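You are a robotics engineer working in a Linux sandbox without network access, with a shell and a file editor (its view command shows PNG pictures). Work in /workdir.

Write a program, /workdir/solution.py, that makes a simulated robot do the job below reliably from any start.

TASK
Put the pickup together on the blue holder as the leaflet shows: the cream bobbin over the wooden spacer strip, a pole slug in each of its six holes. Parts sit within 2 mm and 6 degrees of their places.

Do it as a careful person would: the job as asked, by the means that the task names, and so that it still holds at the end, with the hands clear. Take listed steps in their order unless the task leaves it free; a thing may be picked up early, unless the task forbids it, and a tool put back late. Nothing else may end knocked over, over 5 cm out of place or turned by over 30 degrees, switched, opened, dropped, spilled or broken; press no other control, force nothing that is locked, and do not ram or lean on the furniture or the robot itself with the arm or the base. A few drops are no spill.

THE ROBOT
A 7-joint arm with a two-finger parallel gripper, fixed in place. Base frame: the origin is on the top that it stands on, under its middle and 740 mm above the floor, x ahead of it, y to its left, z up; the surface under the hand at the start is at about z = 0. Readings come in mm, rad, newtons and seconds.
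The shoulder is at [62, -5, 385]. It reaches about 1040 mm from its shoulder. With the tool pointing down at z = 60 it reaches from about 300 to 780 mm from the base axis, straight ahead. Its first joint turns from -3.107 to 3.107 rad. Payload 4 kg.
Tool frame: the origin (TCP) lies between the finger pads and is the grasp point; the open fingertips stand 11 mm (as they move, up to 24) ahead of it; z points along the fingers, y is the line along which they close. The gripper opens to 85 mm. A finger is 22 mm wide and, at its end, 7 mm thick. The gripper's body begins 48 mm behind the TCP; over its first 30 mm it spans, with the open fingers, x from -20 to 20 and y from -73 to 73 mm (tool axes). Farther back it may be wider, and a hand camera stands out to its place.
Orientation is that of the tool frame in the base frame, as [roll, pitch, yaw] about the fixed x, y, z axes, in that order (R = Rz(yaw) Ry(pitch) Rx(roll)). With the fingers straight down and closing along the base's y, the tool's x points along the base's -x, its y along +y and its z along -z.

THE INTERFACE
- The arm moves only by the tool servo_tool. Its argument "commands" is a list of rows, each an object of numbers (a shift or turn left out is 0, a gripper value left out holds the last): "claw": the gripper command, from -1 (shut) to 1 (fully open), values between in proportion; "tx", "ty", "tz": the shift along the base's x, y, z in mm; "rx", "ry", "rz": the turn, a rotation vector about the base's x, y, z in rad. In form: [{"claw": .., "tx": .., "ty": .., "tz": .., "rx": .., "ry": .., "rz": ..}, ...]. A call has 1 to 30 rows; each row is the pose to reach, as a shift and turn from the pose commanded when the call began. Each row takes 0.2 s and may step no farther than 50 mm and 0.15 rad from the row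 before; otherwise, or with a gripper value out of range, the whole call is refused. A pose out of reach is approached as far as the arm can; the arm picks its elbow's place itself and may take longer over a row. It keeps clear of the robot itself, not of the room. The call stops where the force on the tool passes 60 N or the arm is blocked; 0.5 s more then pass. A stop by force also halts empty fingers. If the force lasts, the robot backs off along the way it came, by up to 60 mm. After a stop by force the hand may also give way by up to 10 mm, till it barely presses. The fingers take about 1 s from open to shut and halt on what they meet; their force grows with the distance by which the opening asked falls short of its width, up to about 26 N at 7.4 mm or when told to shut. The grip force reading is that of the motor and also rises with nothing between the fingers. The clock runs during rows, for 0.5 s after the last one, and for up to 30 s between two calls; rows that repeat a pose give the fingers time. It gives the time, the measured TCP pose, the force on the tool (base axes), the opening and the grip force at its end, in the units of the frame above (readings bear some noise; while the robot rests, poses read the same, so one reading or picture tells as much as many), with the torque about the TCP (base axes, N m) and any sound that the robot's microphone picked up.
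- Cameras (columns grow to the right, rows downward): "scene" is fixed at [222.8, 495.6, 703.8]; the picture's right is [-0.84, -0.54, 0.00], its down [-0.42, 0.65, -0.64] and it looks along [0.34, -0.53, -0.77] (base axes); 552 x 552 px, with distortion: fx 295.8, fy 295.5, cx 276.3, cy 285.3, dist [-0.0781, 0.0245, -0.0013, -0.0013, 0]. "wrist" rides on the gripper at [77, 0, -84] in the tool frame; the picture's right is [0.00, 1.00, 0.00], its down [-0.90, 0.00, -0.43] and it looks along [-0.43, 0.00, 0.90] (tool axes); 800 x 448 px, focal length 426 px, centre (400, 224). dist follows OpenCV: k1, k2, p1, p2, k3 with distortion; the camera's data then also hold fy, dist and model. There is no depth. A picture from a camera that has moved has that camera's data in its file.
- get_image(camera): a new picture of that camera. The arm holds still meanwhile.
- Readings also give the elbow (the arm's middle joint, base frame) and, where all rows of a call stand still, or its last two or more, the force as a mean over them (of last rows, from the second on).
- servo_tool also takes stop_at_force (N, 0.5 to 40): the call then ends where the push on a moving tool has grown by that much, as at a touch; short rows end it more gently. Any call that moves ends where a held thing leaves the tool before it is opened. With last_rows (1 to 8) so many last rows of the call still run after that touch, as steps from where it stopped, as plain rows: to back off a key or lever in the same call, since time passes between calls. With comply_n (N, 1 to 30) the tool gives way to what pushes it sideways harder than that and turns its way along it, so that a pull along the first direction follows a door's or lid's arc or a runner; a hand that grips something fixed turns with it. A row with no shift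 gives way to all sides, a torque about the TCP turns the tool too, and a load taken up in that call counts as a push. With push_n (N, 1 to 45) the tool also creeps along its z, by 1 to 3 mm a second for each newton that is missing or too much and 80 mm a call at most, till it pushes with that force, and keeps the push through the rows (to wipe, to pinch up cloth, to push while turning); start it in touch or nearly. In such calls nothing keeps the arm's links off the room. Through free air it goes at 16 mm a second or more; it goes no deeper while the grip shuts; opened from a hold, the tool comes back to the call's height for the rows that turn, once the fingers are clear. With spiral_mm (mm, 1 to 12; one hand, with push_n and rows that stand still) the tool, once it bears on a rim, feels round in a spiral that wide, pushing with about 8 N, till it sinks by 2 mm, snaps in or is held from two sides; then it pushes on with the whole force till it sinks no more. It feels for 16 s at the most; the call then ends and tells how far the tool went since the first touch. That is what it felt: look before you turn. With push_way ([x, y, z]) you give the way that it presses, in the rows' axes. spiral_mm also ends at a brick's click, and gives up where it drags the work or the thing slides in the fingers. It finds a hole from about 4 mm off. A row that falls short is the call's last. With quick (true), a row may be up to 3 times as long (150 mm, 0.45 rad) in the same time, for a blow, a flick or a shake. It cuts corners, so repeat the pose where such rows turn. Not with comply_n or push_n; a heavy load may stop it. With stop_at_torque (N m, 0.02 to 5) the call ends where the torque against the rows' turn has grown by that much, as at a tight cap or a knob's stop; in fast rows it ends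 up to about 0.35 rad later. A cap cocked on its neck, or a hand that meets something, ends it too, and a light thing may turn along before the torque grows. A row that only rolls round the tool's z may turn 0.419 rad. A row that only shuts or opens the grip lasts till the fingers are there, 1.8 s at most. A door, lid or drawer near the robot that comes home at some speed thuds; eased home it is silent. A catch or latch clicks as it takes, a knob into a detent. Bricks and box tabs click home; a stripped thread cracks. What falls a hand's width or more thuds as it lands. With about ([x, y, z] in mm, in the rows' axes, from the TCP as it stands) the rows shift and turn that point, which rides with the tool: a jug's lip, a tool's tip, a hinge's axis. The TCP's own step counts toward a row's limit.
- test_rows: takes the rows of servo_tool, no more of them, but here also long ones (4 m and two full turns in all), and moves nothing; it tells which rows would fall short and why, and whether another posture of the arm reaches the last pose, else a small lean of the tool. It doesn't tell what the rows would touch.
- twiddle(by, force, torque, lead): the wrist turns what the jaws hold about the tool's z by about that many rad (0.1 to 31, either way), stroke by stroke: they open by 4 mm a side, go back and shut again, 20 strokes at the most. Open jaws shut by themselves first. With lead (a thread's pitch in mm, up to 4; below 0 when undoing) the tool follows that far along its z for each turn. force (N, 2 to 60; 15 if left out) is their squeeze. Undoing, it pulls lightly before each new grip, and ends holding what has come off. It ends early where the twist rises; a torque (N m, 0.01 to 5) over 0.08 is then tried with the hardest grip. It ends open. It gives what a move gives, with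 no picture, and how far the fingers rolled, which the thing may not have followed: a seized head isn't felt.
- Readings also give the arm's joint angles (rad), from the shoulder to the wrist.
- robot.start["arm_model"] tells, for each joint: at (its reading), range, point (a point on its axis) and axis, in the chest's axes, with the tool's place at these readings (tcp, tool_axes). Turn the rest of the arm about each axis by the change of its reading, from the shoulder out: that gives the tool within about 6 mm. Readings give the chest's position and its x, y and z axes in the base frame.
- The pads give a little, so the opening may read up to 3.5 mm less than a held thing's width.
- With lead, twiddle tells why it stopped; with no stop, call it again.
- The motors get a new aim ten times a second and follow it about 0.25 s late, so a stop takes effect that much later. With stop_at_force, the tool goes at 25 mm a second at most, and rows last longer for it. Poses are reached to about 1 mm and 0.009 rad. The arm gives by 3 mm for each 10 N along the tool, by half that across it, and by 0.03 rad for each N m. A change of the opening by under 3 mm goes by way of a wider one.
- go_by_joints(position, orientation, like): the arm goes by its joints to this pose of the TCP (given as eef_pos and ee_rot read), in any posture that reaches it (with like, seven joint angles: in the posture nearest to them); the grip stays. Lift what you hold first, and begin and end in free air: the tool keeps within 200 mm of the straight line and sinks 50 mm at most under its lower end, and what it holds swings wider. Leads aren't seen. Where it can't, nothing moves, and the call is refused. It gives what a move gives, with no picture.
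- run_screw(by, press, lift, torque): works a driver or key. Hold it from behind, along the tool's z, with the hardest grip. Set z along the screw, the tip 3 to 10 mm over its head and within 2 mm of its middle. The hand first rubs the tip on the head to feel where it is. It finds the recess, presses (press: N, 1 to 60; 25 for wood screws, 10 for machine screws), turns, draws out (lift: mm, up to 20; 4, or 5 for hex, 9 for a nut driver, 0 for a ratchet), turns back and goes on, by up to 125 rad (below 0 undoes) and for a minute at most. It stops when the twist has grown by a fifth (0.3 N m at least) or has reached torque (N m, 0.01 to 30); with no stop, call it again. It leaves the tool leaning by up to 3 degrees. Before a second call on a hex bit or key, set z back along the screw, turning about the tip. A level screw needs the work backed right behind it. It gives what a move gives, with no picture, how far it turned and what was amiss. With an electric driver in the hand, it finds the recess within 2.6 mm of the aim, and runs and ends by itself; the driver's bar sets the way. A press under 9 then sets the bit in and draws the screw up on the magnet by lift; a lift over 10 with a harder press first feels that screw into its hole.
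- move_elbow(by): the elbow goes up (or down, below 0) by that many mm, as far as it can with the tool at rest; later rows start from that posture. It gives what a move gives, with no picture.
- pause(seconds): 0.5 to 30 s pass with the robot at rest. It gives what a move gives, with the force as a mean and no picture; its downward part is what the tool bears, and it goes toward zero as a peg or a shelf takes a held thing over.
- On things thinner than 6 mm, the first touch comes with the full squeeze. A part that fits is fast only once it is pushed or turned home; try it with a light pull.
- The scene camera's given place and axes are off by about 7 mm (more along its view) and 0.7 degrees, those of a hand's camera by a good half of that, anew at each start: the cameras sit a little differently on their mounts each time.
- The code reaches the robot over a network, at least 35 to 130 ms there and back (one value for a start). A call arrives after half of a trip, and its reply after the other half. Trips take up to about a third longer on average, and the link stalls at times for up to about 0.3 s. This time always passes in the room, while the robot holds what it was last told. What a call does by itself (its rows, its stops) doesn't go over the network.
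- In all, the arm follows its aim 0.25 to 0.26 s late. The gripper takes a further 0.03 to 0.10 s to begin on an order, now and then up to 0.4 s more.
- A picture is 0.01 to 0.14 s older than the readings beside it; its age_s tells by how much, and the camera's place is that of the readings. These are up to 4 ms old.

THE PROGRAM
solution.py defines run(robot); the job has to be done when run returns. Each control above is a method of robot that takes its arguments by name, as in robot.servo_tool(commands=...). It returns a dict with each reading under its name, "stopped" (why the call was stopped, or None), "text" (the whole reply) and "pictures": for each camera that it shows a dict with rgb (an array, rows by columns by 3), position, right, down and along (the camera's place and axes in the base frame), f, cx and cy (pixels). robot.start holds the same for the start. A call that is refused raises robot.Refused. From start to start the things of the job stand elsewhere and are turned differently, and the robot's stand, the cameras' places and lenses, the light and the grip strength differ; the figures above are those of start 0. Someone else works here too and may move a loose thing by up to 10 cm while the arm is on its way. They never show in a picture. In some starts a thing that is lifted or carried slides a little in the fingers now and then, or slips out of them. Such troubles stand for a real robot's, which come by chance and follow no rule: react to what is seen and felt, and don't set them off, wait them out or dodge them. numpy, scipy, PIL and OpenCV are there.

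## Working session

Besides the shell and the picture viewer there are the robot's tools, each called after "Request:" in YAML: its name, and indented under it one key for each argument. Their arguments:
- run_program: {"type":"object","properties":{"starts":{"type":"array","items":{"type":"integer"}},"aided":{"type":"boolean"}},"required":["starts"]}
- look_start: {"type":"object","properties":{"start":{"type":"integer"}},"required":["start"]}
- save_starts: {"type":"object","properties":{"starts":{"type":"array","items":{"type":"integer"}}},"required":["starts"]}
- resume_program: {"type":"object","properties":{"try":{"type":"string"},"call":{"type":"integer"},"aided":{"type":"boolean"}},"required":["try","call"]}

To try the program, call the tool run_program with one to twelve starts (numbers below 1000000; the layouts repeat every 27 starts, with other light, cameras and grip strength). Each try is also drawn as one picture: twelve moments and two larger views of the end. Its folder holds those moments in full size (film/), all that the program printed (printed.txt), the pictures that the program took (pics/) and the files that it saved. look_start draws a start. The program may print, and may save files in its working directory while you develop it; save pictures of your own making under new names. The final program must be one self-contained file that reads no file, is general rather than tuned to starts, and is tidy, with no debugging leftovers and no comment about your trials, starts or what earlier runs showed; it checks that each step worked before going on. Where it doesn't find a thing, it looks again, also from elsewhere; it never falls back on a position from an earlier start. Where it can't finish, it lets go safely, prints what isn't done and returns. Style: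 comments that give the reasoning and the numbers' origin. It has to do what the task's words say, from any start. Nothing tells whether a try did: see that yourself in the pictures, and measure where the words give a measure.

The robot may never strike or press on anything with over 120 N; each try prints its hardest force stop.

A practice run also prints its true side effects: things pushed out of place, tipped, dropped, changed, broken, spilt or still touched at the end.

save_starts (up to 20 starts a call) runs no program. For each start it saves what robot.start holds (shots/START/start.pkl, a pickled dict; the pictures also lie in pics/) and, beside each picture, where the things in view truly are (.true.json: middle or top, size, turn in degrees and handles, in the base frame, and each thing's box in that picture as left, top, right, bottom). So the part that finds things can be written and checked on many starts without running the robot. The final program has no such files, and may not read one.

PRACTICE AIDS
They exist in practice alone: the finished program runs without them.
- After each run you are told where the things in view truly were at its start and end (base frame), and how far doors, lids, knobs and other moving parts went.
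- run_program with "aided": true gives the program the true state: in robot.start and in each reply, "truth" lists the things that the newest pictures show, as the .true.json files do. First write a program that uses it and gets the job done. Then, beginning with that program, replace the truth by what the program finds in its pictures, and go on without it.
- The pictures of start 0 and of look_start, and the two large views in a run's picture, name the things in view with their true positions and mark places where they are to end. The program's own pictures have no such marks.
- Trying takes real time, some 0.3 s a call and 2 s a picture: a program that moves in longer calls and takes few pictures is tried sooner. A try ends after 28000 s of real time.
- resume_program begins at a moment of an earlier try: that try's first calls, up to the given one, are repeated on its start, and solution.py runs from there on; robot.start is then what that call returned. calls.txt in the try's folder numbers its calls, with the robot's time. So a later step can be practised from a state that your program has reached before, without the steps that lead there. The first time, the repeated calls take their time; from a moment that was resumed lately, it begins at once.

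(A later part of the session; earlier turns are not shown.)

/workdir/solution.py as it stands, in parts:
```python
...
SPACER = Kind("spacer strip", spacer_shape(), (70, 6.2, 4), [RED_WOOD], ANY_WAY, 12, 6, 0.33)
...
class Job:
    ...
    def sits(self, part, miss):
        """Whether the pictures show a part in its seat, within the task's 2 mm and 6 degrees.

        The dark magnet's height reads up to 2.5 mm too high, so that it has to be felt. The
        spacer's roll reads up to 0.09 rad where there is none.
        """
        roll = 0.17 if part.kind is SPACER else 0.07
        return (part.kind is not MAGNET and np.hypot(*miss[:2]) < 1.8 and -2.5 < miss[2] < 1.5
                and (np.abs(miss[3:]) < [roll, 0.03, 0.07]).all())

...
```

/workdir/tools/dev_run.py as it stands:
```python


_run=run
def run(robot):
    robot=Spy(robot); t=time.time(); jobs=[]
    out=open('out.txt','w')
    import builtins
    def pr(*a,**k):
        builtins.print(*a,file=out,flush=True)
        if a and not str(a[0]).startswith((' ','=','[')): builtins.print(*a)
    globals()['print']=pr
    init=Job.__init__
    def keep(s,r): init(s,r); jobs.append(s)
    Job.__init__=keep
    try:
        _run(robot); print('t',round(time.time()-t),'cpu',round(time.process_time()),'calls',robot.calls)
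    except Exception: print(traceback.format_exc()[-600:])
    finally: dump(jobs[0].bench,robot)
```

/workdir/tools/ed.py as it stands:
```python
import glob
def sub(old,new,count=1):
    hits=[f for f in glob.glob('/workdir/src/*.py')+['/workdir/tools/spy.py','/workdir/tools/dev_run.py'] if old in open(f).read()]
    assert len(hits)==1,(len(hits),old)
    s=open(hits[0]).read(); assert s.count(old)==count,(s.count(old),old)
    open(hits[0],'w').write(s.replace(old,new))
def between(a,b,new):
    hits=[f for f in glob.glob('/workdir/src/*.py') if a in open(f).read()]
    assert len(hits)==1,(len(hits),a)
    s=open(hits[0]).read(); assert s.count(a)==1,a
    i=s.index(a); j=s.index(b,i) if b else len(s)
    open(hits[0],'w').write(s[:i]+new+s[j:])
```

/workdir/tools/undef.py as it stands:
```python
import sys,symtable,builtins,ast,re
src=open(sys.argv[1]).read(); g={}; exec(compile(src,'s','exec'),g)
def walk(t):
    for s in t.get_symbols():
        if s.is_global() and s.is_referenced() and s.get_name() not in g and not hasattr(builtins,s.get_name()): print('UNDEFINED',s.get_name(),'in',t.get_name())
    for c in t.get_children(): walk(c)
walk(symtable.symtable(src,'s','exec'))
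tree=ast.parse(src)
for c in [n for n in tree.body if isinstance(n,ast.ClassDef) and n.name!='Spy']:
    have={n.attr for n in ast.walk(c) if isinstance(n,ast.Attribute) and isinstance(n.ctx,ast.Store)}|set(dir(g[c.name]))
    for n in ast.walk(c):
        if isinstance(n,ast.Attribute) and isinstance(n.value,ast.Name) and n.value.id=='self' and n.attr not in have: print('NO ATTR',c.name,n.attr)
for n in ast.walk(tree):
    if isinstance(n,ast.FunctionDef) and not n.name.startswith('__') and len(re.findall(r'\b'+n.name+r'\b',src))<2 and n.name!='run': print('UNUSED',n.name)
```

```bash
cd /workdir && grep -n -B8 -A6 "met something" runs/043_start237/out.txt | cut -c1-200; cat src/k_plan.py
```

```text
43-== magnet call 153 t 194
44-  base 0.63 [0.06 0.13 0.  ] [ 0.  0. -0.]
45-  refit magnet 0.00>0.00 moved [-0.3  0.1  1. ] lean 0.0 T:[ 39.7  38.1 -26.3] tilt 180
46-  search 6 [(array([651., -15.,  11.]), np.float64(0.72))]
47-  refit magnet 0.72>0.65 moved [ 0.4 -0.3 -0.7] lean 0.0 T:[ 0.8 -0.3  0.7] tilt 180
48-  plan cost 10.87 goal 3 w 55.9 open 64.9 tip [-0.  -5.4  8.2] lift 0.0 lean 35>35
49-  sighted 0.64 [0.27 0.25 0.19] tool off [ 4.32  1.23 -5.67]
50-  sighted 0.65 [-0.05  0.38 -0.03] tool off [ 2.58  0.1  -4.1 ]
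51:magnet: the fingers met something beside it
52-== magnet call 188 t 224
53-  refit magnet 0.65>0.70 moved [-0.   0.1  0. ] lean 0.0 T:[ 0.1 -0.2  0.7] tilt 180
54-  plan cost 11.27 goal 0.0 w 12.0 open 21.0 tip [-26.8   0.    9.1] lift 3.3 lean 45>45
55-  sighted 0.57 [-0.05  0.18 -0.05] tool off [ 9.02  0.26 -6.5 ]
56-  sighted 0.53 [ 0.24 -0.04  0.24] tool off [ 8.06  0.12 -7.66]
57:magnet: the fingers met something beside it
58-== magnet call 207 t 248
59-  refit magnet 0.70>0.65 moved [0.7 0.1 0. ] lean 0.0 T:[ 0.6 -0.2  0.7] tilt 180
60-  plan cost 12.37 goal 3 w 55.9 open 64.9 tip [-0.  -5.4  8.2] lift 0.0 lean 35>35
61-  sighted 0.66 [0.17 0.19 0.12] tool off [ 2.86 -0.98 -4.33]
62-  sighted 0.64 [0.02 0.25 0.01] tool off [ 1.77 -0.92 -2.67]
63:magnet: the fingers met something beside it
64-== magnet call 224 t 265
65-  refit magnet 0.65>0.66 moved [ 0.1 -0.1 -0. ] lean 0.0 T:[ 0.1 -0.3  0.7] tilt 180
66-  plan cost 11.22 goal 3 w 55.9 open 61.9 tip [0.  5.4 8.2] lift 0.0 lean 35>35
67-  sighted 0.50 [-0.41  0.13  0.29] tool off [-6.98  2.02 -8.29]
68-  sighted 0.48 [-0.38 -0.07  0.27] tool off [ 0.16  0.55 -0.41]
69-  shut 56.2 [-1.2, -0.4, 2.5]


# ---------------------------------------------------------------------------------------------
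# Choosing a grasp that works both where a part lies and where it is to go.
# ---------------------------------------------------------------------------------------------

PAD = 11.0      # half a finger's width
RELEASE = 4.0   # by how much the fingers open to let go
LEANS = np.radians([0, 8, -8, 16, -16, 25, -25, 35, -35, 45, -45, 52, -52, 58, -58])
# One finger's underside, as (x, out from the pad's face, back from the tip), and its weight as a
# share of a full hit. It is 7 mm thick at the end, 14 mm at 18 mm back and 20 mm at 36 mm back.
FINGER = np.array([(x, out, 0, 1 / 14) for x in np.linspace(-PAD, PAD, 7) for out in (0, 3.5, 7)]
                  + [(x, out, back, 1 / 14) for x in (-PAD, PAD) for out in (0, 7)
                     for back in (4, 9, 15, 24)]
                  + [(x, out, back, 1 / 20) for x in np.linspace(-PAD, PAD, 5)
                     for out, back in ((10, 9), (14, 18), (20, 36), (35, 48))])
# Points 4 mm under the spheres round the hand: a sphere's middle, and the way from there.
BELLY = np.array([np.r_[sphere[:3], (sphere[3] + 4) * slanted(k * np.pi / 3, 0.9 * (k < 6))]
                  for sphere in BODY[:8] for k in range(7)])


class Goal:
    """A pose to put a part in, from at most so high (mm), and what it costs to choose it."""

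    def __init__(self, T, drop, cost=0.0, seat=False):
        self.pose, self.drop, self.cost, self.seat = T, drop, cost, seat


class Plan:
    """tool: where to grasp; held: the part in the tool's frame; lift: over the goal, to let go."""

    def __init__(self, tool, held, width, opening, goal, lift, cost):
        self.tool, self.held, self.width, self.opening = tool, held, width, opening
        self.goal, self.lift, self.cost = goal, lift, cost


def closings(part):
    """Lines to close the fingers along: (the part's pose, the line, its angle to the faces)."""
    T = part.pose
    if part.kind is not SLUG:
        stances = [(T, axis) for axis in range(3)]
    elif abs(T[2, 2]) > 0.7:
        stances = [(T @ pose(turn=rot_z(k * np.pi / 12)), 1) for k in range(12)]
    else:
        across = unit(np.cross(UP, T[:3, 2]))
        T = pose(T[:3, 3], np.c_[np.cross(across, T[:3, 2]), across, T[:3, 2]])
        stances = [(T, 1), (T, 2)]
    # Near the end of the arm's reach, the tool has to lean away from the robot.
    outward = unit((part.middle - SHOULDER) * [1, 1, 0])
    far = not reachable(pose(part.middle + 25 * UP, POINT_DOWN), 25)
    for stance, axis in stances:
        normal = stance[:3, axis]
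        level, slope = unit(normal * [1, 1, 0]), np.arcsin(min(abs(normal[2]), 1))
        lines = [normal] * bool(0.035 < slope < 0.8) + [level] * bool(slope < 0.9)
        if far and slope < 0.9 and abs(level @ outward) > 0.4 and len(stances) < 4:
            lines += [unit(level + rise * np.sign(level @ outward) * UP) for rise in (0.13, 0.22)]
        for line in lines:
            yield stance, line, np.arccos(min(abs(line @ normal), 1))


def bites(points, shifts, least):
    """Ways to set the pads on a part's points, which are given in the tool's axes.

    Rows of: the TCP's place, the width, the depth, and a cost. The hold is the better the more
    points touch well inside both pads, and the farther the part could slide before it drops.
    """
    rows = []
    for shift in shifts:
        beside = points[np.abs(points[:, 0] - shift) < PAD + 1]
        # The fingers can't span the baseplate's feet, but may stop over them.
        floor = beside[np.abs(beside[:, 1]) > OPEN / 2 - 3, 2].min(initial=np.inf) - 1.2
        x, y, z = beside[beside[:, 2] < floor].T
        if len(x) < 4:
            continue
        sides = (y > y.max() - 0.3, y < y.min() + 0.3)
        depths = np.r_[least:7:0.5, 7:12]
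        tips = max(z[side].min() for side in sides) + depths
        inside = np.minimum(tips[:, None] - z, PAD - np.abs(x - shift)).clip(0, 4)
        firms = np.min([inside[:, side].sum(1) for side in sides], 0).clip(0, 80)
        width, middle = np.ptp(y), (y.max() + y.min()) / 2
        rows += [(shift, middle, tip - tip_ahead(width), width, depth,
                  2 / np.sqrt(firm) + 4 / (depth + 2) + 0.3 * (width > 45) + (shift / 25) ** 2)
                 for tip, depth, firm in zip(tips, depths, firms) if firm > 2 and tip < floor]
    return rows


def grasps(part):
    """Arrays over all grasps: tool poses, the part's poses, widths, skews and basic costs."""
    # The pads lose a flat side that they overlap by 2 mm, and hold it at 3 mm.
    shifts, slants, least, standing = np.arange(-24, 25, 4), LEANS, 3, False
    if part.kind is SLUG:
        standing = abs(part.pose[2, 2]) > 0.7
        shifts = np.array([-8.5, -6, 0, 6, 8.5]) if standing else np.arange(-14, 15)
        slants, least = (LEANS[:7], 3) if standing else (LEANS, 1.5)
    found = []
    for stance, line, skew in closings(part):
        points = apply(stance, part.kind.shape.skin) - part.middle
        down = unit(line[2] * line - UP)
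        for slant in slants:
            ahead = rot(line * slant) @ down
            R = np.c_[np.cross(line, ahead), line, ahead]
            for *place, width, depth, cost in bites(points @ R, shifts, least):
                # Pads that meet a standing slug only at its top can knock it over.
                cost += (1.2 * np.arccos(min(-ahead[2], 1)) + 2 * skew
                         + 0.4 * max(6 - depth, 0) * standing)
                if part.lies and abs(slant) > 0.4:
                    # The corners of leaning pads squirt it out if they pinch within 4 mm of an end.
                    corner = R @ np.add(place, [-PAD * np.sign(R[2, 0]), 0, tip_ahead(width)])
                    cost += 3 * max(abs(corner @ stance[:3, 2]) - (SLUG_LENGTH / 2 - 4), 0)
                for turn in (1, -1):
                    # A slug is best seen, and its hole too, on the camera's side of the pads.
                    hidden = 0.04 * abs(turn * place[0] + 6) * standing
                    found.append((pose(part.middle + R @ place, R * [turn, turn, 1]), stance,
                                  width, skew, cost + hidden))
    if not found:
        raise Setback("it offers the fingers no hold")
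    return [np.array(column) for column in zip(*found)]


def hand_points(tools, widths, openings):
    """For each tool pose, the points of the fingers and of the underside of the hand's body."""
    tips = np.maximum(tip_ahead(widths), tip_ahead(openings))
    x, out, back = FINGER[:, :3].T
    # The pads' faces sweep in to the part.
    half = np.where(out > 0, openings[:, None], widths[:, None] + 1) / 2
    x, y, z = np.broadcast_arrays(x, half + out, tips[:, None] - back)
    local = np.hstack([np.dstack([x, y, z]), np.dstack([x, -y, z]),
                       np.tile(BELLY[:, :3], (len(tools), 1, 1))])
    points = local @ tools[:, :3, :3].transpose(0, 2, 1) + tools[:, None, :3, 3]
    points[:, -len(BELLY):] += BELLY[:, 3:]
    return points


class Planner:
    """Weighs grasps of one part against the bench as it is now."""

    WEIGHTS = np.r_[FINGER[:, 3], FINGER[:, 3], np.full(len(BELLY), 0.5)]

    def __init__(self, bench, terrain, part, parts, failed):
        self.bench, self.terrain, self.part, self.failed = bench, terrain, part, failed
        fixed, loose = terrain.ground, terrain.clutter.copy()
        for known in parts:
            loose[terrain.outline(apply(known.pose, known.kind.shape.skin), 2.5)] = 0
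        for other in parts:
            if other is not part and not other.seated:
                terrain.stamp(loose, *other.solid)
        self.fixed, self.loose = (cv2.dilate(h, np.ones((3, 3))) for h in (fixed, loose))
        self.near = cv2.dilate(np.maximum(fixed, loose), np.ones((9, 9)))

    def depth(self, heights, points):
        return self.terrain.read(heights, points) - points[..., 2]

    def crowding(self, points):
        """The cost of setting the fingers on loose things, or within 4 mm of anything."""
        hit = (self.depth(self.loose, points) + 0.3).clip(0, 5) @ self.WEIGHTS
        return 1.5 * hit + 0.25 * self.depth(self.near, points).clip(0, 4) @ self.WEIGHTS

    def picks(self):
        """The grasps that get down to the part, the best first."""
        tools, stances, widths, skews, costs = grasps(self.part)
        for failed in self.failed:
            apart = np.linalg.norm(tools[:, :3, 3] - failed[:3, 3], axis=1)
            across = np.linalg.norm(np.cross(tools[:, :3, 1], failed[:3, 1]), axis=1)
            costs = costs + 1.5 * np.exp(-(apart / 8) ** 2 - (across / 0.3) ** 2)
        openings = np.minimum(widths[:, None] + [9, 6, 3.5], OPEN)
        totals = costs[:, None] + [0, 0.15, 0.6]
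        for some in np.array_split(np.arange(len(tools)), len(tools) // 1000 + 1):
            for k in range(3):
                points = hand_points(tools[some], widths[some], openings[some, k])
                gap = -self.depth(self.fixed, points).max(1)
                totals[some, k] += (self.crowding(points) + 0.5 * (1.4 - gap).clip(0)
                                    + 99 * (gap < 0.4))
        costs, openings = totals.min(1), np.choose(totals.argmin(1), openings.T)
        order = np.argsort(costs)[:(costs < 25).sum()]
        return [column[order] for column in (tools, stances, widths, openings, skews, costs)]

    def workable(self, T, width):
        above = shifted(T, 45 * UP)
        return (abs(spin_of(T)) < 2.8 and reachable(T, 6) and reachable(above, 3)
                and min(self.bench.room(P, width) for P in (T, above)) > 4)

    def plan(self, goals):
        """The cheapest way to get the part to one of the goals, or None."""
        picks, best = self.picks(), None
        # A part held by its corners turns in the fingers; the baseplate's thin edges don't.
        askew = 0.15 if self.part.kind is BASEPLATE else 0.06
        # The magnet falls the last 3 mm into a slot with 1 mm of play: the pads have to centre it.
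        widest = 20 if self.part.kind is MAGNET else OPEN
        # From less than 25 degrees above, the camera takes an error of height for one of distance.
        sight = unit([0, 0, 20] - CAMERA[:3, 3])
        for first in range(0, len(picks[0]), 300):
            tools, stances, widths, openings, skews, costs = (c[first:first + 300] for c in picks)
            able = np.array([self.workable(T, width) for T, width in zip(tools, openings)])
            helds = np.linalg.inv(tools) @ stances
            for goal in goals:
                bound = best.cost if best else np.inf
                ends = goal.pose @ np.linalg.inv(helds)
                exact = (skews < askew) & (widths < widest) & (ends[:, 2, :3] @ sight < -0.42)
                live = np.flatnonzero(able & (costs + goal.cost < bound) & (ends[:, 2, 2] < -0.5)
                                      & (exact | (not goal.seat)))
                if not len(live):
                    continue
                points = hand_points(ends[live], widths[live], widths[live] + RELEASE)
                lifts = (self.depth(self.fixed, points).max(1) + 0.6).clip(0)
                points[..., 2] += lifts[:, None]
                totals = (costs[live] + goal.cost + 0.06 * lifts + 99 * (lifts > goal.drop)
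                          + (2.5 if goal.seat else 1) * np.arccos(-ends[live, 2, 2].clip(-1, 1))
                          + 1.5 * (self.depth(self.loose, points).clip(0, 5) @ self.WEIGHTS))
                for k in np.argsort(totals)[:40]:
                    n = live[k]
                    total = totals[k] + sum(0.03 * spin_of(T) ** 2 for T in (tools[n], ends[n]))
                    if total < min(bound, 40) and self.workable(ends[n], widths[n]):
                        best = Plan(tools[n], helds[n], widths[n], openings[n], goal, lifts[k],
                                    total)
                        bound = total
            if best and best.cost < costs[-1]:
                break
        return best

    def way_out(self):
        """The level shift that takes the part clear of its neighbours, or into easier reach.

        It doesn't go back where the last one came from, nor near the bench's edge.
        """
        skin = apply(self.part.pose, self.part.kind.shape.skin)
        heights = np.maximum(self.fixed, self.loose)
        wide = cv2.blur(cv2.dilate(heights, np.ones((15, 15))), (15, 15))
        shifts = [rot_z(k * np.pi / 8) @ [18, 0, 0] for k in range(16)]
        return min(shifts, key=lambda shift: (
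            self.depth(wide, skin + shift).clip(0, 6).mean()
            + sum(3 * (self.depth(heights, skin + share * shift) - 1).clip(0, 4).mean()
                  for share in (0.3, 0.6, 1))
            + 0.05 * max(np.hypot(*(self.part.middle + shift - SHOULDER)[:2]) - 680, 0)
            + max(-unit(shift) @ self.part.drawn / 18, 0)
            + 9 * (apply(inv(self.terrain.holder), skin + shift)[:, 1].min() < FRONT_EDGE + 20)))

    def press(self, shift):
        """The tool's pose with the shut fingertips on the part's top, to go on by a shift."""
        skin = apply(self.part.pose, self.part.kind.shape.skin)
        top = skin[skin[:, 2] > skin[:, 2].max() - 0.8].mean(0)
        if self.part.tilt < 0.15:
            top[:2] = self.part.middle[:2]
        spots = [(x, y, tip_ahead(0)) for x in (0, 4, -4, 8, -8) for y in (0, 2.5, -2.5, 5, -5)]
        far = not reachable(pose(top + 25 * UP, POINT_DOWN), 25)
        tilt = 0.2 * far * np.cross(unit((top - SHOULDER) * [1, 1, 0]), UP)[:2]
        turns = [tool_turn(k * np.pi / 12, tilt) for k in range(24)]
        tools = np.array([pose(top - R @ spot, R) for spot in spots for R in turns])
        points = hand_points(tools, *np.zeros((2, len(tools))))
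        costs = np.linalg.norm((tools[:, :3, 3] - top)[:, :2], axis=1) / 10
        for moved in (points, points + shift / 2, points + shift):
            costs += self.crowding(moved) + 3 * (self.depth(self.fixed, moved).max(1) + 1).clip(0)
        return next((tools[k] for k in np.argsort(costs)
                     if costs[k] < 20 and self.workable(tools[k], 0)), None)

    def clear_spots(self, length, count):
        """Poses on the board round which so long a part and the fingers have room."""
        holder, spots = self.terrain.holder, []
        x, y = np.mgrid[-length / 2 - 12:length / 2 + 13:2, -34:35:2]
        patch = np.c_[x.ravel(), y.ravel(), 0 * x.ravel()]
        heights = np.maximum(self.fixed, self.loose)
        for x in range(-170, 171, 15):
            for y in range(-55, 66, 15):
                for yaw in np.arange(4) * np.pi / 4:
                    T = holder @ pose([x, y, 0], rot_z(yaw))
                    over = self.depth(heights, apply(T, patch))
                    # The part itself must lie on the board; the fingers may be beyond its edge.
                    if np.abs(over[(np.abs(patch[:, :2]) < [length / 2 + 8, 22]).all(1)]).max() < 2:
                        spots.append((100 * np.mean(over > 2) + np.hypot(x, y - 20) / 100, T))
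        chosen = []
        for _, T in sorted(spots, key=lambda spot: spot[0]):
            if len(chosen) < count and all(np.linalg.norm(offset(T, other) / [60, 60, 1, 1, 1, 0.7])
                                           > 1 for other in chosen):
                chosen.append(T)
        return chosen

    def rims(self):
        """Goals to stand a slug up: clear places just inside the board's back and right edges.

        A lying slug is taken at one corner of the leaning pads. Once it is upright, their other
        corner hangs lower than its foot, and needs the step down to the bench.
        """
        holder, heights = self.terrain.holder, np.maximum(self.fixed, self.loose)
        x, y = np.mgrid[-30:31:2, -30:31:2].reshape(2, -1)
        nearness = np.clip(1 - np.hypot(x, y) / 30, 0, 1) ** 2
        spots = [holder @ pose([*place, 0]) for place in
                 [(x, 84.5) for x in range(-90, 191, 10)] + [(204.5, y) for y in range(20, 71, 10)]]
        chosen = []
        for T in sorted(spots, key=lambda T: abs(offset(holder, T)[0] - 60) / 200 + nearness @ (
                self.depth(heights, apply(T, np.c_[x, y, 0 * x])) > 1)):
            if len(chosen) < 5 and all(np.linalg.norm(offset(T, other)) > 35 for other in chosen):
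                chosen.append(T)
        return [Goal(T @ pose(turn=rot_z(k * np.pi / 2)) @ turn, 0.3, 3)
                for T in chosen for k in range(4) for turn in SLUG.turns]

    def stand_up(self):
        """A plan for a lying slug: to a rim, or to lie where it can be stood up from."""
        rims, goals = self.rims(), []
        plan = self.plan(rims)
        # With nothing in the way, standing it up costs about 7.5.
        if plan and plan.cost < 10.5:
            return plan
        laid = pose(SLUG_RADIUS * UP, rot_y(np.pi / 2)) @ pose(-SLUG.middle)
        for T in self.clear_spots(SLUG_LENGTH, 8):
            later = copy(self)
            later.part = Part(SLUG, T @ laid, 1)
            next_plan = later.plan(rims)
            if next_plan:
                goals += [Goal(T @ laid @ pose(turn=rot_z(half)) @ turn, 0.8, next_plan.cost + 2)
                          for half in (0, np.pi) for turn in SLUG.turns]
        return self.plan(rims + goals)

    def stopovers(self):
        """Where to put the part down to take it anew, if it can't go straight to its seat."""
        kind = self.part.kind
        spots = self.clear_spots(kind.size.max(), 6)
        # A part that can't be righted at once falls flat when it is let go aslant, or comes to
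        # lie on its side if it was upside down.
        goals = []
        for roll, pitch, cost in ((0, 0, 3), (0.35, 0, 4.5), (0.75, 0, 6.5), (1.57, 0, 8),
                                  (0, 1.0, 9)):
            if roll + pitch > max(self.part.tilt - 0.4, 0):
                continue
            for sign in (1, -1) if roll + pitch else (1,):
                R = rot_x(sign * roll) @ rot_y(sign * pitch)
                rest = pose(-(kind.shape.skin @ R[2]).min() * UP, R)
                goals += [Goal(T @ pose(turn=rot_z(half)) @ rest @ turn,
                               0.3 if kind is SLUG else 6, cost)
                          for T in spots for half in (0, np.pi) for turn in kind.turns[::2]]
        return goals
```

```bash
cd /workdir && python3 - <<'E'
import sys; sys.path.insert(0,'tools')
from ed import *
sub('''        The dark magnet's height reads up to 2.5 mm too high, so that it has to be felt. The
        spacer's roll reads up to 0.09 rad where there is none.
        """
        roll = 0.17 if part.kind is SPACER else 0.07
''','''        The dark magnet's height reads up to 2.5 mm too high, so that it has to be felt. The
        spacer's roll reads up to 0.09 rad where there is none, and so does that of a bobbin
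        once its neighbour hides one side of it.
        """
        roll = 0.17 if part.kind is SPACER else 0.1 if part.seated else 0.07
''')
E
tools/final.sh; cat tools/final.sh; wc solution.py; grep -n -i -E "DEV|truth|start [0-9]|trial|debug|open\(|pickle|import " solution.py; sed -n 1,330p solution.py
```

```text
UNDEFINED x in top
UNDEFINED out in top
UNDEFINED back in top
UNDEFINED sphere in top
UNDEFINED k in top
#!/bin/bash
# final.sh -> solution.py without DEV lines
cd /workdir; cat src/*.py | grep -v '# DEV' > solution.py; python3 -m py_compile solution.py
python3 tools/undef.py solution.py
awk 'length>100{print FILENAME": "FNR": "length}' solution.py
  2473  15829 120691 solution.py
15:from contextlib import suppress
16:from copy import copy
17:from functools import cached_property
19:import cv2
20:import numpy as np
21:from scipy import ndimage
22:from scipy.spatial.transform import Rotation
"""Puts a guitar pickup together on its blue holder, in the order of the leaflet.

The order is: baseplate, spacer strip, magnet, black bobbin, cream bobbin (over the spacer), and
a pole slug in each of the cream bobbin's six holes.

The parts have about 0.7 mm of play, while the hand camera sits up to several mm off its given
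place. So the camera is first calibrated on the holder. Pictures of the whole bench then give the
parts and a height map. Each part is measured from close by just before it is taken, since it may
have been moved, and again in the fingers, since it may have slid. It is lowered by feel, and
looked at in its seat. Whatever goes wrong, the part is looked for anew and the step begins again.

Lengths are in mm, angles in rad, forces in N; places are in the base frame unless said otherwise.
"""

from contextlib import suppress
from copy import copy
from functools import cached_property

import cv2
import numpy as np
from scipy import ndimage
from scipy.spatial.transform import Rotation

UP = np.array([0.0, 0.0, 1.0])


# ---------------------------------------------------------------------------------------------
# Poses are 4 x 4 matrices in mm.
# ---------------------------------------------------------------------------------------------

def pose(place=(0, 0, 0), turn=None):
    T = np.eye(4)
    T[:3, 3] = place
    if turn is not None:
        T[:3, :3] = turn
    return T


def rot(vector):
    return Rotation.from_rotvec(np.asarray(vector, float)).as_matrix()


def rotvec(R):
    return Rotation.from_matrix(R[:3, :3]).as_rotvec()


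def rot_x(angle):
    return rot([angle, 0, 0])


def rot_y(angle):
    return rot([0, angle, 0])


def rot_z(angle):
    return rot([0, 0, angle])


def inv(T):
    return pose(-T[:3, :3].T @ T[:3, 3], T[:3, :3].T)


def apply(T, points):
    return np.asarray(points, float) @ T[:3, :3].T + T[:3, 3]


def nudge(T, step):
    """T shifted by step[:3] and turned by step[3:], both in its own axes."""
    return T @ pose(step[:3], rot(step[3:]))


def offset(A, B):
    """The step for which nudge(A, step) is B."""
    D = inv(A) @ B
    return np.r_[D[:3, 3], rotvec(D)]


def unit(v):
    v = np.asarray(v, float)
    return v / (np.linalg.norm(v, axis=-1, keepdims=True) + 1e-12)


def wrap(angle):
    return (angle + np.pi) % (2 * np.pi) - np.pi


def swing(a, b):
    """The least turn that takes the direction a to the direction b."""
    axis = np.cross(a, b)
    return rot(unit(axis) * np.arctan2(np.linalg.norm(axis), np.dot(a, b)))


def heading(T):
    return np.arctan2(T[1, 0], T[0, 0])


def lean(T):
    """Angle between a thing's own z and the vertical."""
    return np.arccos(np.clip(T[2, 2], -1, 1))


# ---------------------------------------------------------------------------------------------
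# Shapes: wire models whose edges are matched with the edges in the pictures.
# ---------------------------------------------------------------------------------------------

class Shape:
    """A thing made of upright prisms. It knows its edges and what its solids hide."""

    PLANES = 14  # every solid is kept as this many half spaces, so that all are tested at once

    def __init__(self, spacing=2.0):
        self.spacing = spacing
        self.edges = np.zeros((0, 14))  # point, tangent, both faces' normals, weight, wall height
        self.rounds = []                # upright round walls, whose outline depends on the view
        self.solids = np.zeros((0, self.PLANES, 4))
        self.prisms = []                # the corners of each solid

    def _edge(self, points, tangents, normal_a, normal_b, weight, height):
        columns = np.broadcast_arrays(points, tangents, normal_a, normal_b)
        rows = np.c_[np.hstack(columns), np.tile([weight, height], (len(points), 1))]
        self.edges = np.vstack([self.edges, rows])

    def line(self, a, b, normal_a, normal_b, weight, height):
        a, b = np.asarray(a, float), np.asarray(b, float)
        count = int(np.linalg.norm(b - a) / self.spacing + 0.73)
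        if count and weight:
            share = (np.arange(count)[:, None] + 0.5) / count
            self._edge(a + share * (b - a), unit(b - a), np.asarray(normal_a, float),
                       np.asarray(normal_b, float), weight, height)
        return self

    def _arc(self, x, y, z, radius, start, span, face, weight, height):
        count = max(10, int(radius * span / self.spacing + 0.73))
        angle = start + span * (np.arange(count) + 0.5) / count
        out = np.c_[np.cos(angle), np.sin(angle), 0 * angle]
        if weight:
            self._edge([x, y, z] + radius * out, np.cross(UP, out), face * UP,
                       out if height else face * UP, weight, height)

    def prism(self, outline, z0, z1):
        """A solid without edges; outline: the corners of a convex polygon, anticlockwise."""
        outline = np.asarray(outline, float)
        normals = unit((np.roll(outline, -1, 0) - outline) @ [[0, -1], [1, 0]])
        planes = np.c_[normals, np.zeros(len(normals)), (normals * outline).sum(1)]
        planes = np.vstack([planes, [0, 0, -1, -z0]] + [[0, 0, 1, z1]] * self.PLANES)
        self.solids = np.concatenate([self.solids, planes[None, :self.PLANES]])
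        self.prisms.append(np.array([(x, y, z) for z in (z0, z1) for x, y in outline]))
        return self

    @cached_property
    def skin(self):
        """Points about 1 mm apart along the edges of the solids."""
        lines = []
        for corners in self.prisms:
            low, high = np.split(corners, 2)
            for a, b in zip(np.vstack([low, high, low]),
                            np.vstack([np.roll(low, 1, 0), np.roll(high, 1, 0), high])):
                lines.append(np.linspace(a, b, int(np.linalg.norm(b - a)) + 1, endpoint=False))
        return np.vstack(lines)

    def box(self, xs, ys, zs, top=1.0, foot=1.0):
        (x0, x1), (y0, y1), (z0, z1) = sorted(xs), sorted(ys), zs
        outline = [(x0, y0), (x1, y0), (x1, y1), (x0, y1)]
        walls = [(0, -1, 0), (1, 0, 0), (0, 1, 0), (-1, 0, 0)]
        for k in range(4):
            a, b = outline[k], outline[(k + 1) % 4]
            self.line((*a, z1), (*b, z1), UP, walls[k], top, z1 - z0)
            self.line((*a, z0), (*b, z0), -UP, walls[k], foot, z1 - z0)
            self.line((*a, z0), (*a, z1), walls[k - 1], walls[k], foot, z1 - z0)
        self.prism(outline, z0, z1)
        return self

    def stadium(self, half, radius, zs, top=1.0, foot=1.0, wall=0.0):
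        """A bar with half round ends, whose middles lie at x = +-half."""
        for z, face, weight in ((zs[1], 1, top), (zs[0], -1, foot)):
            for s in (1, -1):
                self.line((-half, s * radius, z), (half, s * radius, z), face * UP, (0, s, 0),
                          weight, zs[1] - zs[0])
                self._arc(s * half, 0, z, radius, -s * np.pi / 2, np.pi, face, weight,
                          zs[1] - zs[0])
        if wall:
            self.rounds += [(s * half, 0, radius, *zs, s, wall) for s in (1, -1)]
        angle = np.linspace(-np.pi / 2, np.pi / 2, 6)
        end = np.c_[half + radius * np.cos(angle), radius * np.sin(angle)]
        self.prism(np.vstack([end, -end]), *zs)
        return self

    def peg(self, x, y, radius, zs, wall=1.0):
        self.rounds.append((x, y, radius, *zs, 0, wall))
        angle = np.arange(8) * np.pi / 4
        self.prism(np.c_[x + radius * np.cos(angle), y + radius * np.sin(angle)], *zs)
        return self

    def ring(self, x, y, z, radius, face=1, weight=1.0, height=0.0):
        """A circle on a face that looks up (1) or down (-1): a hole's rim, or a peg's so high."""
        self._arc(x, y, z, radius, 0, 2 * np.pi, face, weight, height)
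        return self

    def outline(self, eye, blur):
        """Points, tangents and weights of the edges that an eye (given in own axes) sees.

        An edge inside the outline is left out where its wall looks narrower than the blur (mm):
        the search would take the wall's other edge for it.
        """
        points, tangents, normal_a, normal_b, weight, height = np.split(
            self.edges, [3, 6, 9, 12, 13], axis=1)
        to_eye = unit(eye - points)
        facing = np.c_[(normal_a * to_eye).sum(1), (normal_b * to_eye).sum(1)]
        inner = (facing.min(1) > 0) & (height[:, 0] > 0)
        seen = (facing.max(1) > 0) & ~(inner & (height[:, 0] * facing[:, 1] < blur))
        rows = [np.c_[points, tangents, weight][seen]]
        for x, y, radius, z0, z1, end, weight in self.rounds:
            far = np.hypot(eye[0] - x, eye[1] - y)
            if far < 1.5 * radius:
                continue
            count = max(2, int((z1 - z0) / min(self.spacing, 1.5) + 0.73))
            z = z0 + (z1 - z0) * (np.arange(count) + 0.5) / count
            for s in (1, -1):
                angle = np.arctan2(eye[1] - y, eye[0] - x) + s * np.arccos(radius / far)
                if end * np.cos(angle) >= 0:
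                    row = np.tile([x + radius * np.cos(angle), y + radius * np.sin(angle), 0,
                                   0, 0, 1, weight], (count, 1))
                    row[:, 2] = z
                    rows.append(row)
        rows = np.vstack(rows)
        rows = rows[~self.hides(rows[:, :3], eye)]
        return rows[:, :3], rows[:, 3:6], rows[:, 6]

    def hides(self, points, eye, grow=-0.1):
        """Whether a solid, grown by so much, lies between each point and the eye (own axes)."""
        normals, limits = self.solids[..., :3], self.solids[..., 3] + grow
        room = limits - np.tensordot(points, normals, (1, 2))
        rate = room - (limits - normals @ eye)
        with np.errstate(divide="ignore", invalid="ignore"):
            at = room / rate
        enters = np.where(rate < 0, at, 0).max(2).clip(0)
        leaves = np.where(rate > 0, at, np.where((rate == 0) & (room < 0), -1, 1)).min(2)
        return (enters < leaves.clip(None, 1)).any(1)

    def distance(self, points):
        """About how far the points (own axes) lie outside the solids; below 0 inside."""
        beyond = np.tensordot(points, self.solids[..., :3], (1, 2)) - self.solids[..., 3]
        return beyond.max(2).min(1)


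# ---------------------------------------------------------------------------------------------
# Pictures of the hand camera, and the fit of a shape's pose to their edges.
# ---------------------------------------------------------------------------------------------

class View:
    """A picture of the hand camera. Its place is the given one times the mount's error."""

    def __init__(self, picture, hand):
        self.rgb = np.ascontiguousarray(picture["rgb"], np.uint8)
        axes = np.array([picture["right"], picture["down"], picture["along"]], float).T
        self.given = pose(picture["position"], Rotation.from_matrix(axes).as_matrix())
        self.f = picture["f"]
        self.centre = np.array([picture["cx"], picture["cy"]], float) - 0.5
        self.size = np.array(self.rgb.shape[1::-1])
        self.hand = hand
        self.width = hand.width
        self.fingers = gripper_shape(hand.width)
        self.bare = None

    @cached_property
    def image(self):
        return cv2.GaussianBlur(self.rgb.astype(np.float32) / 255, (0, 0), 0.6)

    @cached_property
    def unhidden(self):
        """1 where the fingers leave the picture free."""
        mask = np.ones(self.rgb.shape[:2], np.float32)
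        for corners in self.fingers.prisms:
            hull = cv2.convexHull(self.project(apply(self.tool, corners))[0].astype(np.int32))
            cv2.polylines(cv2.fillConvexPoly(mask, hull, 0), [hull], True, 0, 9)
        return mask

    @property
    def tool(self):
        """The tool's pose; steadier than the pose among the readings."""
        return self.given @ inv(self.hand.mount)

    @property
    def camera(self):
        return self.given @ self.hand.mount_error

    @property
    def eye(self):
        return self.camera[:3, 3]

    def project(self, points):
        """Pixels and depths of points of the base frame."""
        local = apply(inv(self.camera), points)
        depth = np.maximum(local[..., 2], 1e-3)
        return self.centre + self.f * local[..., :2] / depth[..., None], depth

    def inside(self, pixels, margin=2):
        return ((pixels > margin) & (pixels < self.size - 1 - margin)).all(-1)

    def shows(self, points):
        """Pixels of points, and whether each is in the picture and clear of the fingers."""
        pixels, depth = self.project(points)
        shown = self.inside(pixels) & (depth > 30)
        shown[shown] = sample(self.unhidden, pixels[shown]) > 0.5
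        return pixels, shown

    def rays(self, pixels):
        local = np.c_[(np.atleast_2d(pixels) - self.centre) / self.f,
                      np.ones(len(np.atleast_2d(pixels)))]
        return unit(local @ self.camera[:3, :3].T)


def sample(image, pixels):
    """Bilinear values of an image at pixels of any array shape."""
    flat = pixels.reshape(-1, 2).astype(np.float32)
    count = len(flat)
    flat = np.vstack([flat, np.zeros((-count % 1024, 2), np.float32)]).reshape(-1, 1024, 2)
    if not count:
        return np.zeros(pixels.shape[:-1] + image.shape[2:], image.dtype)
    values = cv2.remap(image, flat, None, cv2.INTER_LINEAR, borderMode=cv2.BORDER_REPLICATE)
    return values.reshape(-1, *image.shape[2:])[:count].reshape(pixels.shape[:-1] + image.shape[2:])


def edges_in_view(view, shape, T, others=(), reach=1.5):
    """The shape's visible edge points: own and camera coordinates, pixels, normals, weights."""
    camera = view.camera
    to_camera = inv(camera) @ T
    points, tangents, weights = shape.outline(inv(to_camera)[:3, 3],
                                              (reach + 3) * abs(to_camera[2, 3]) / view.f)
    local = apply(to_camera, points)
```

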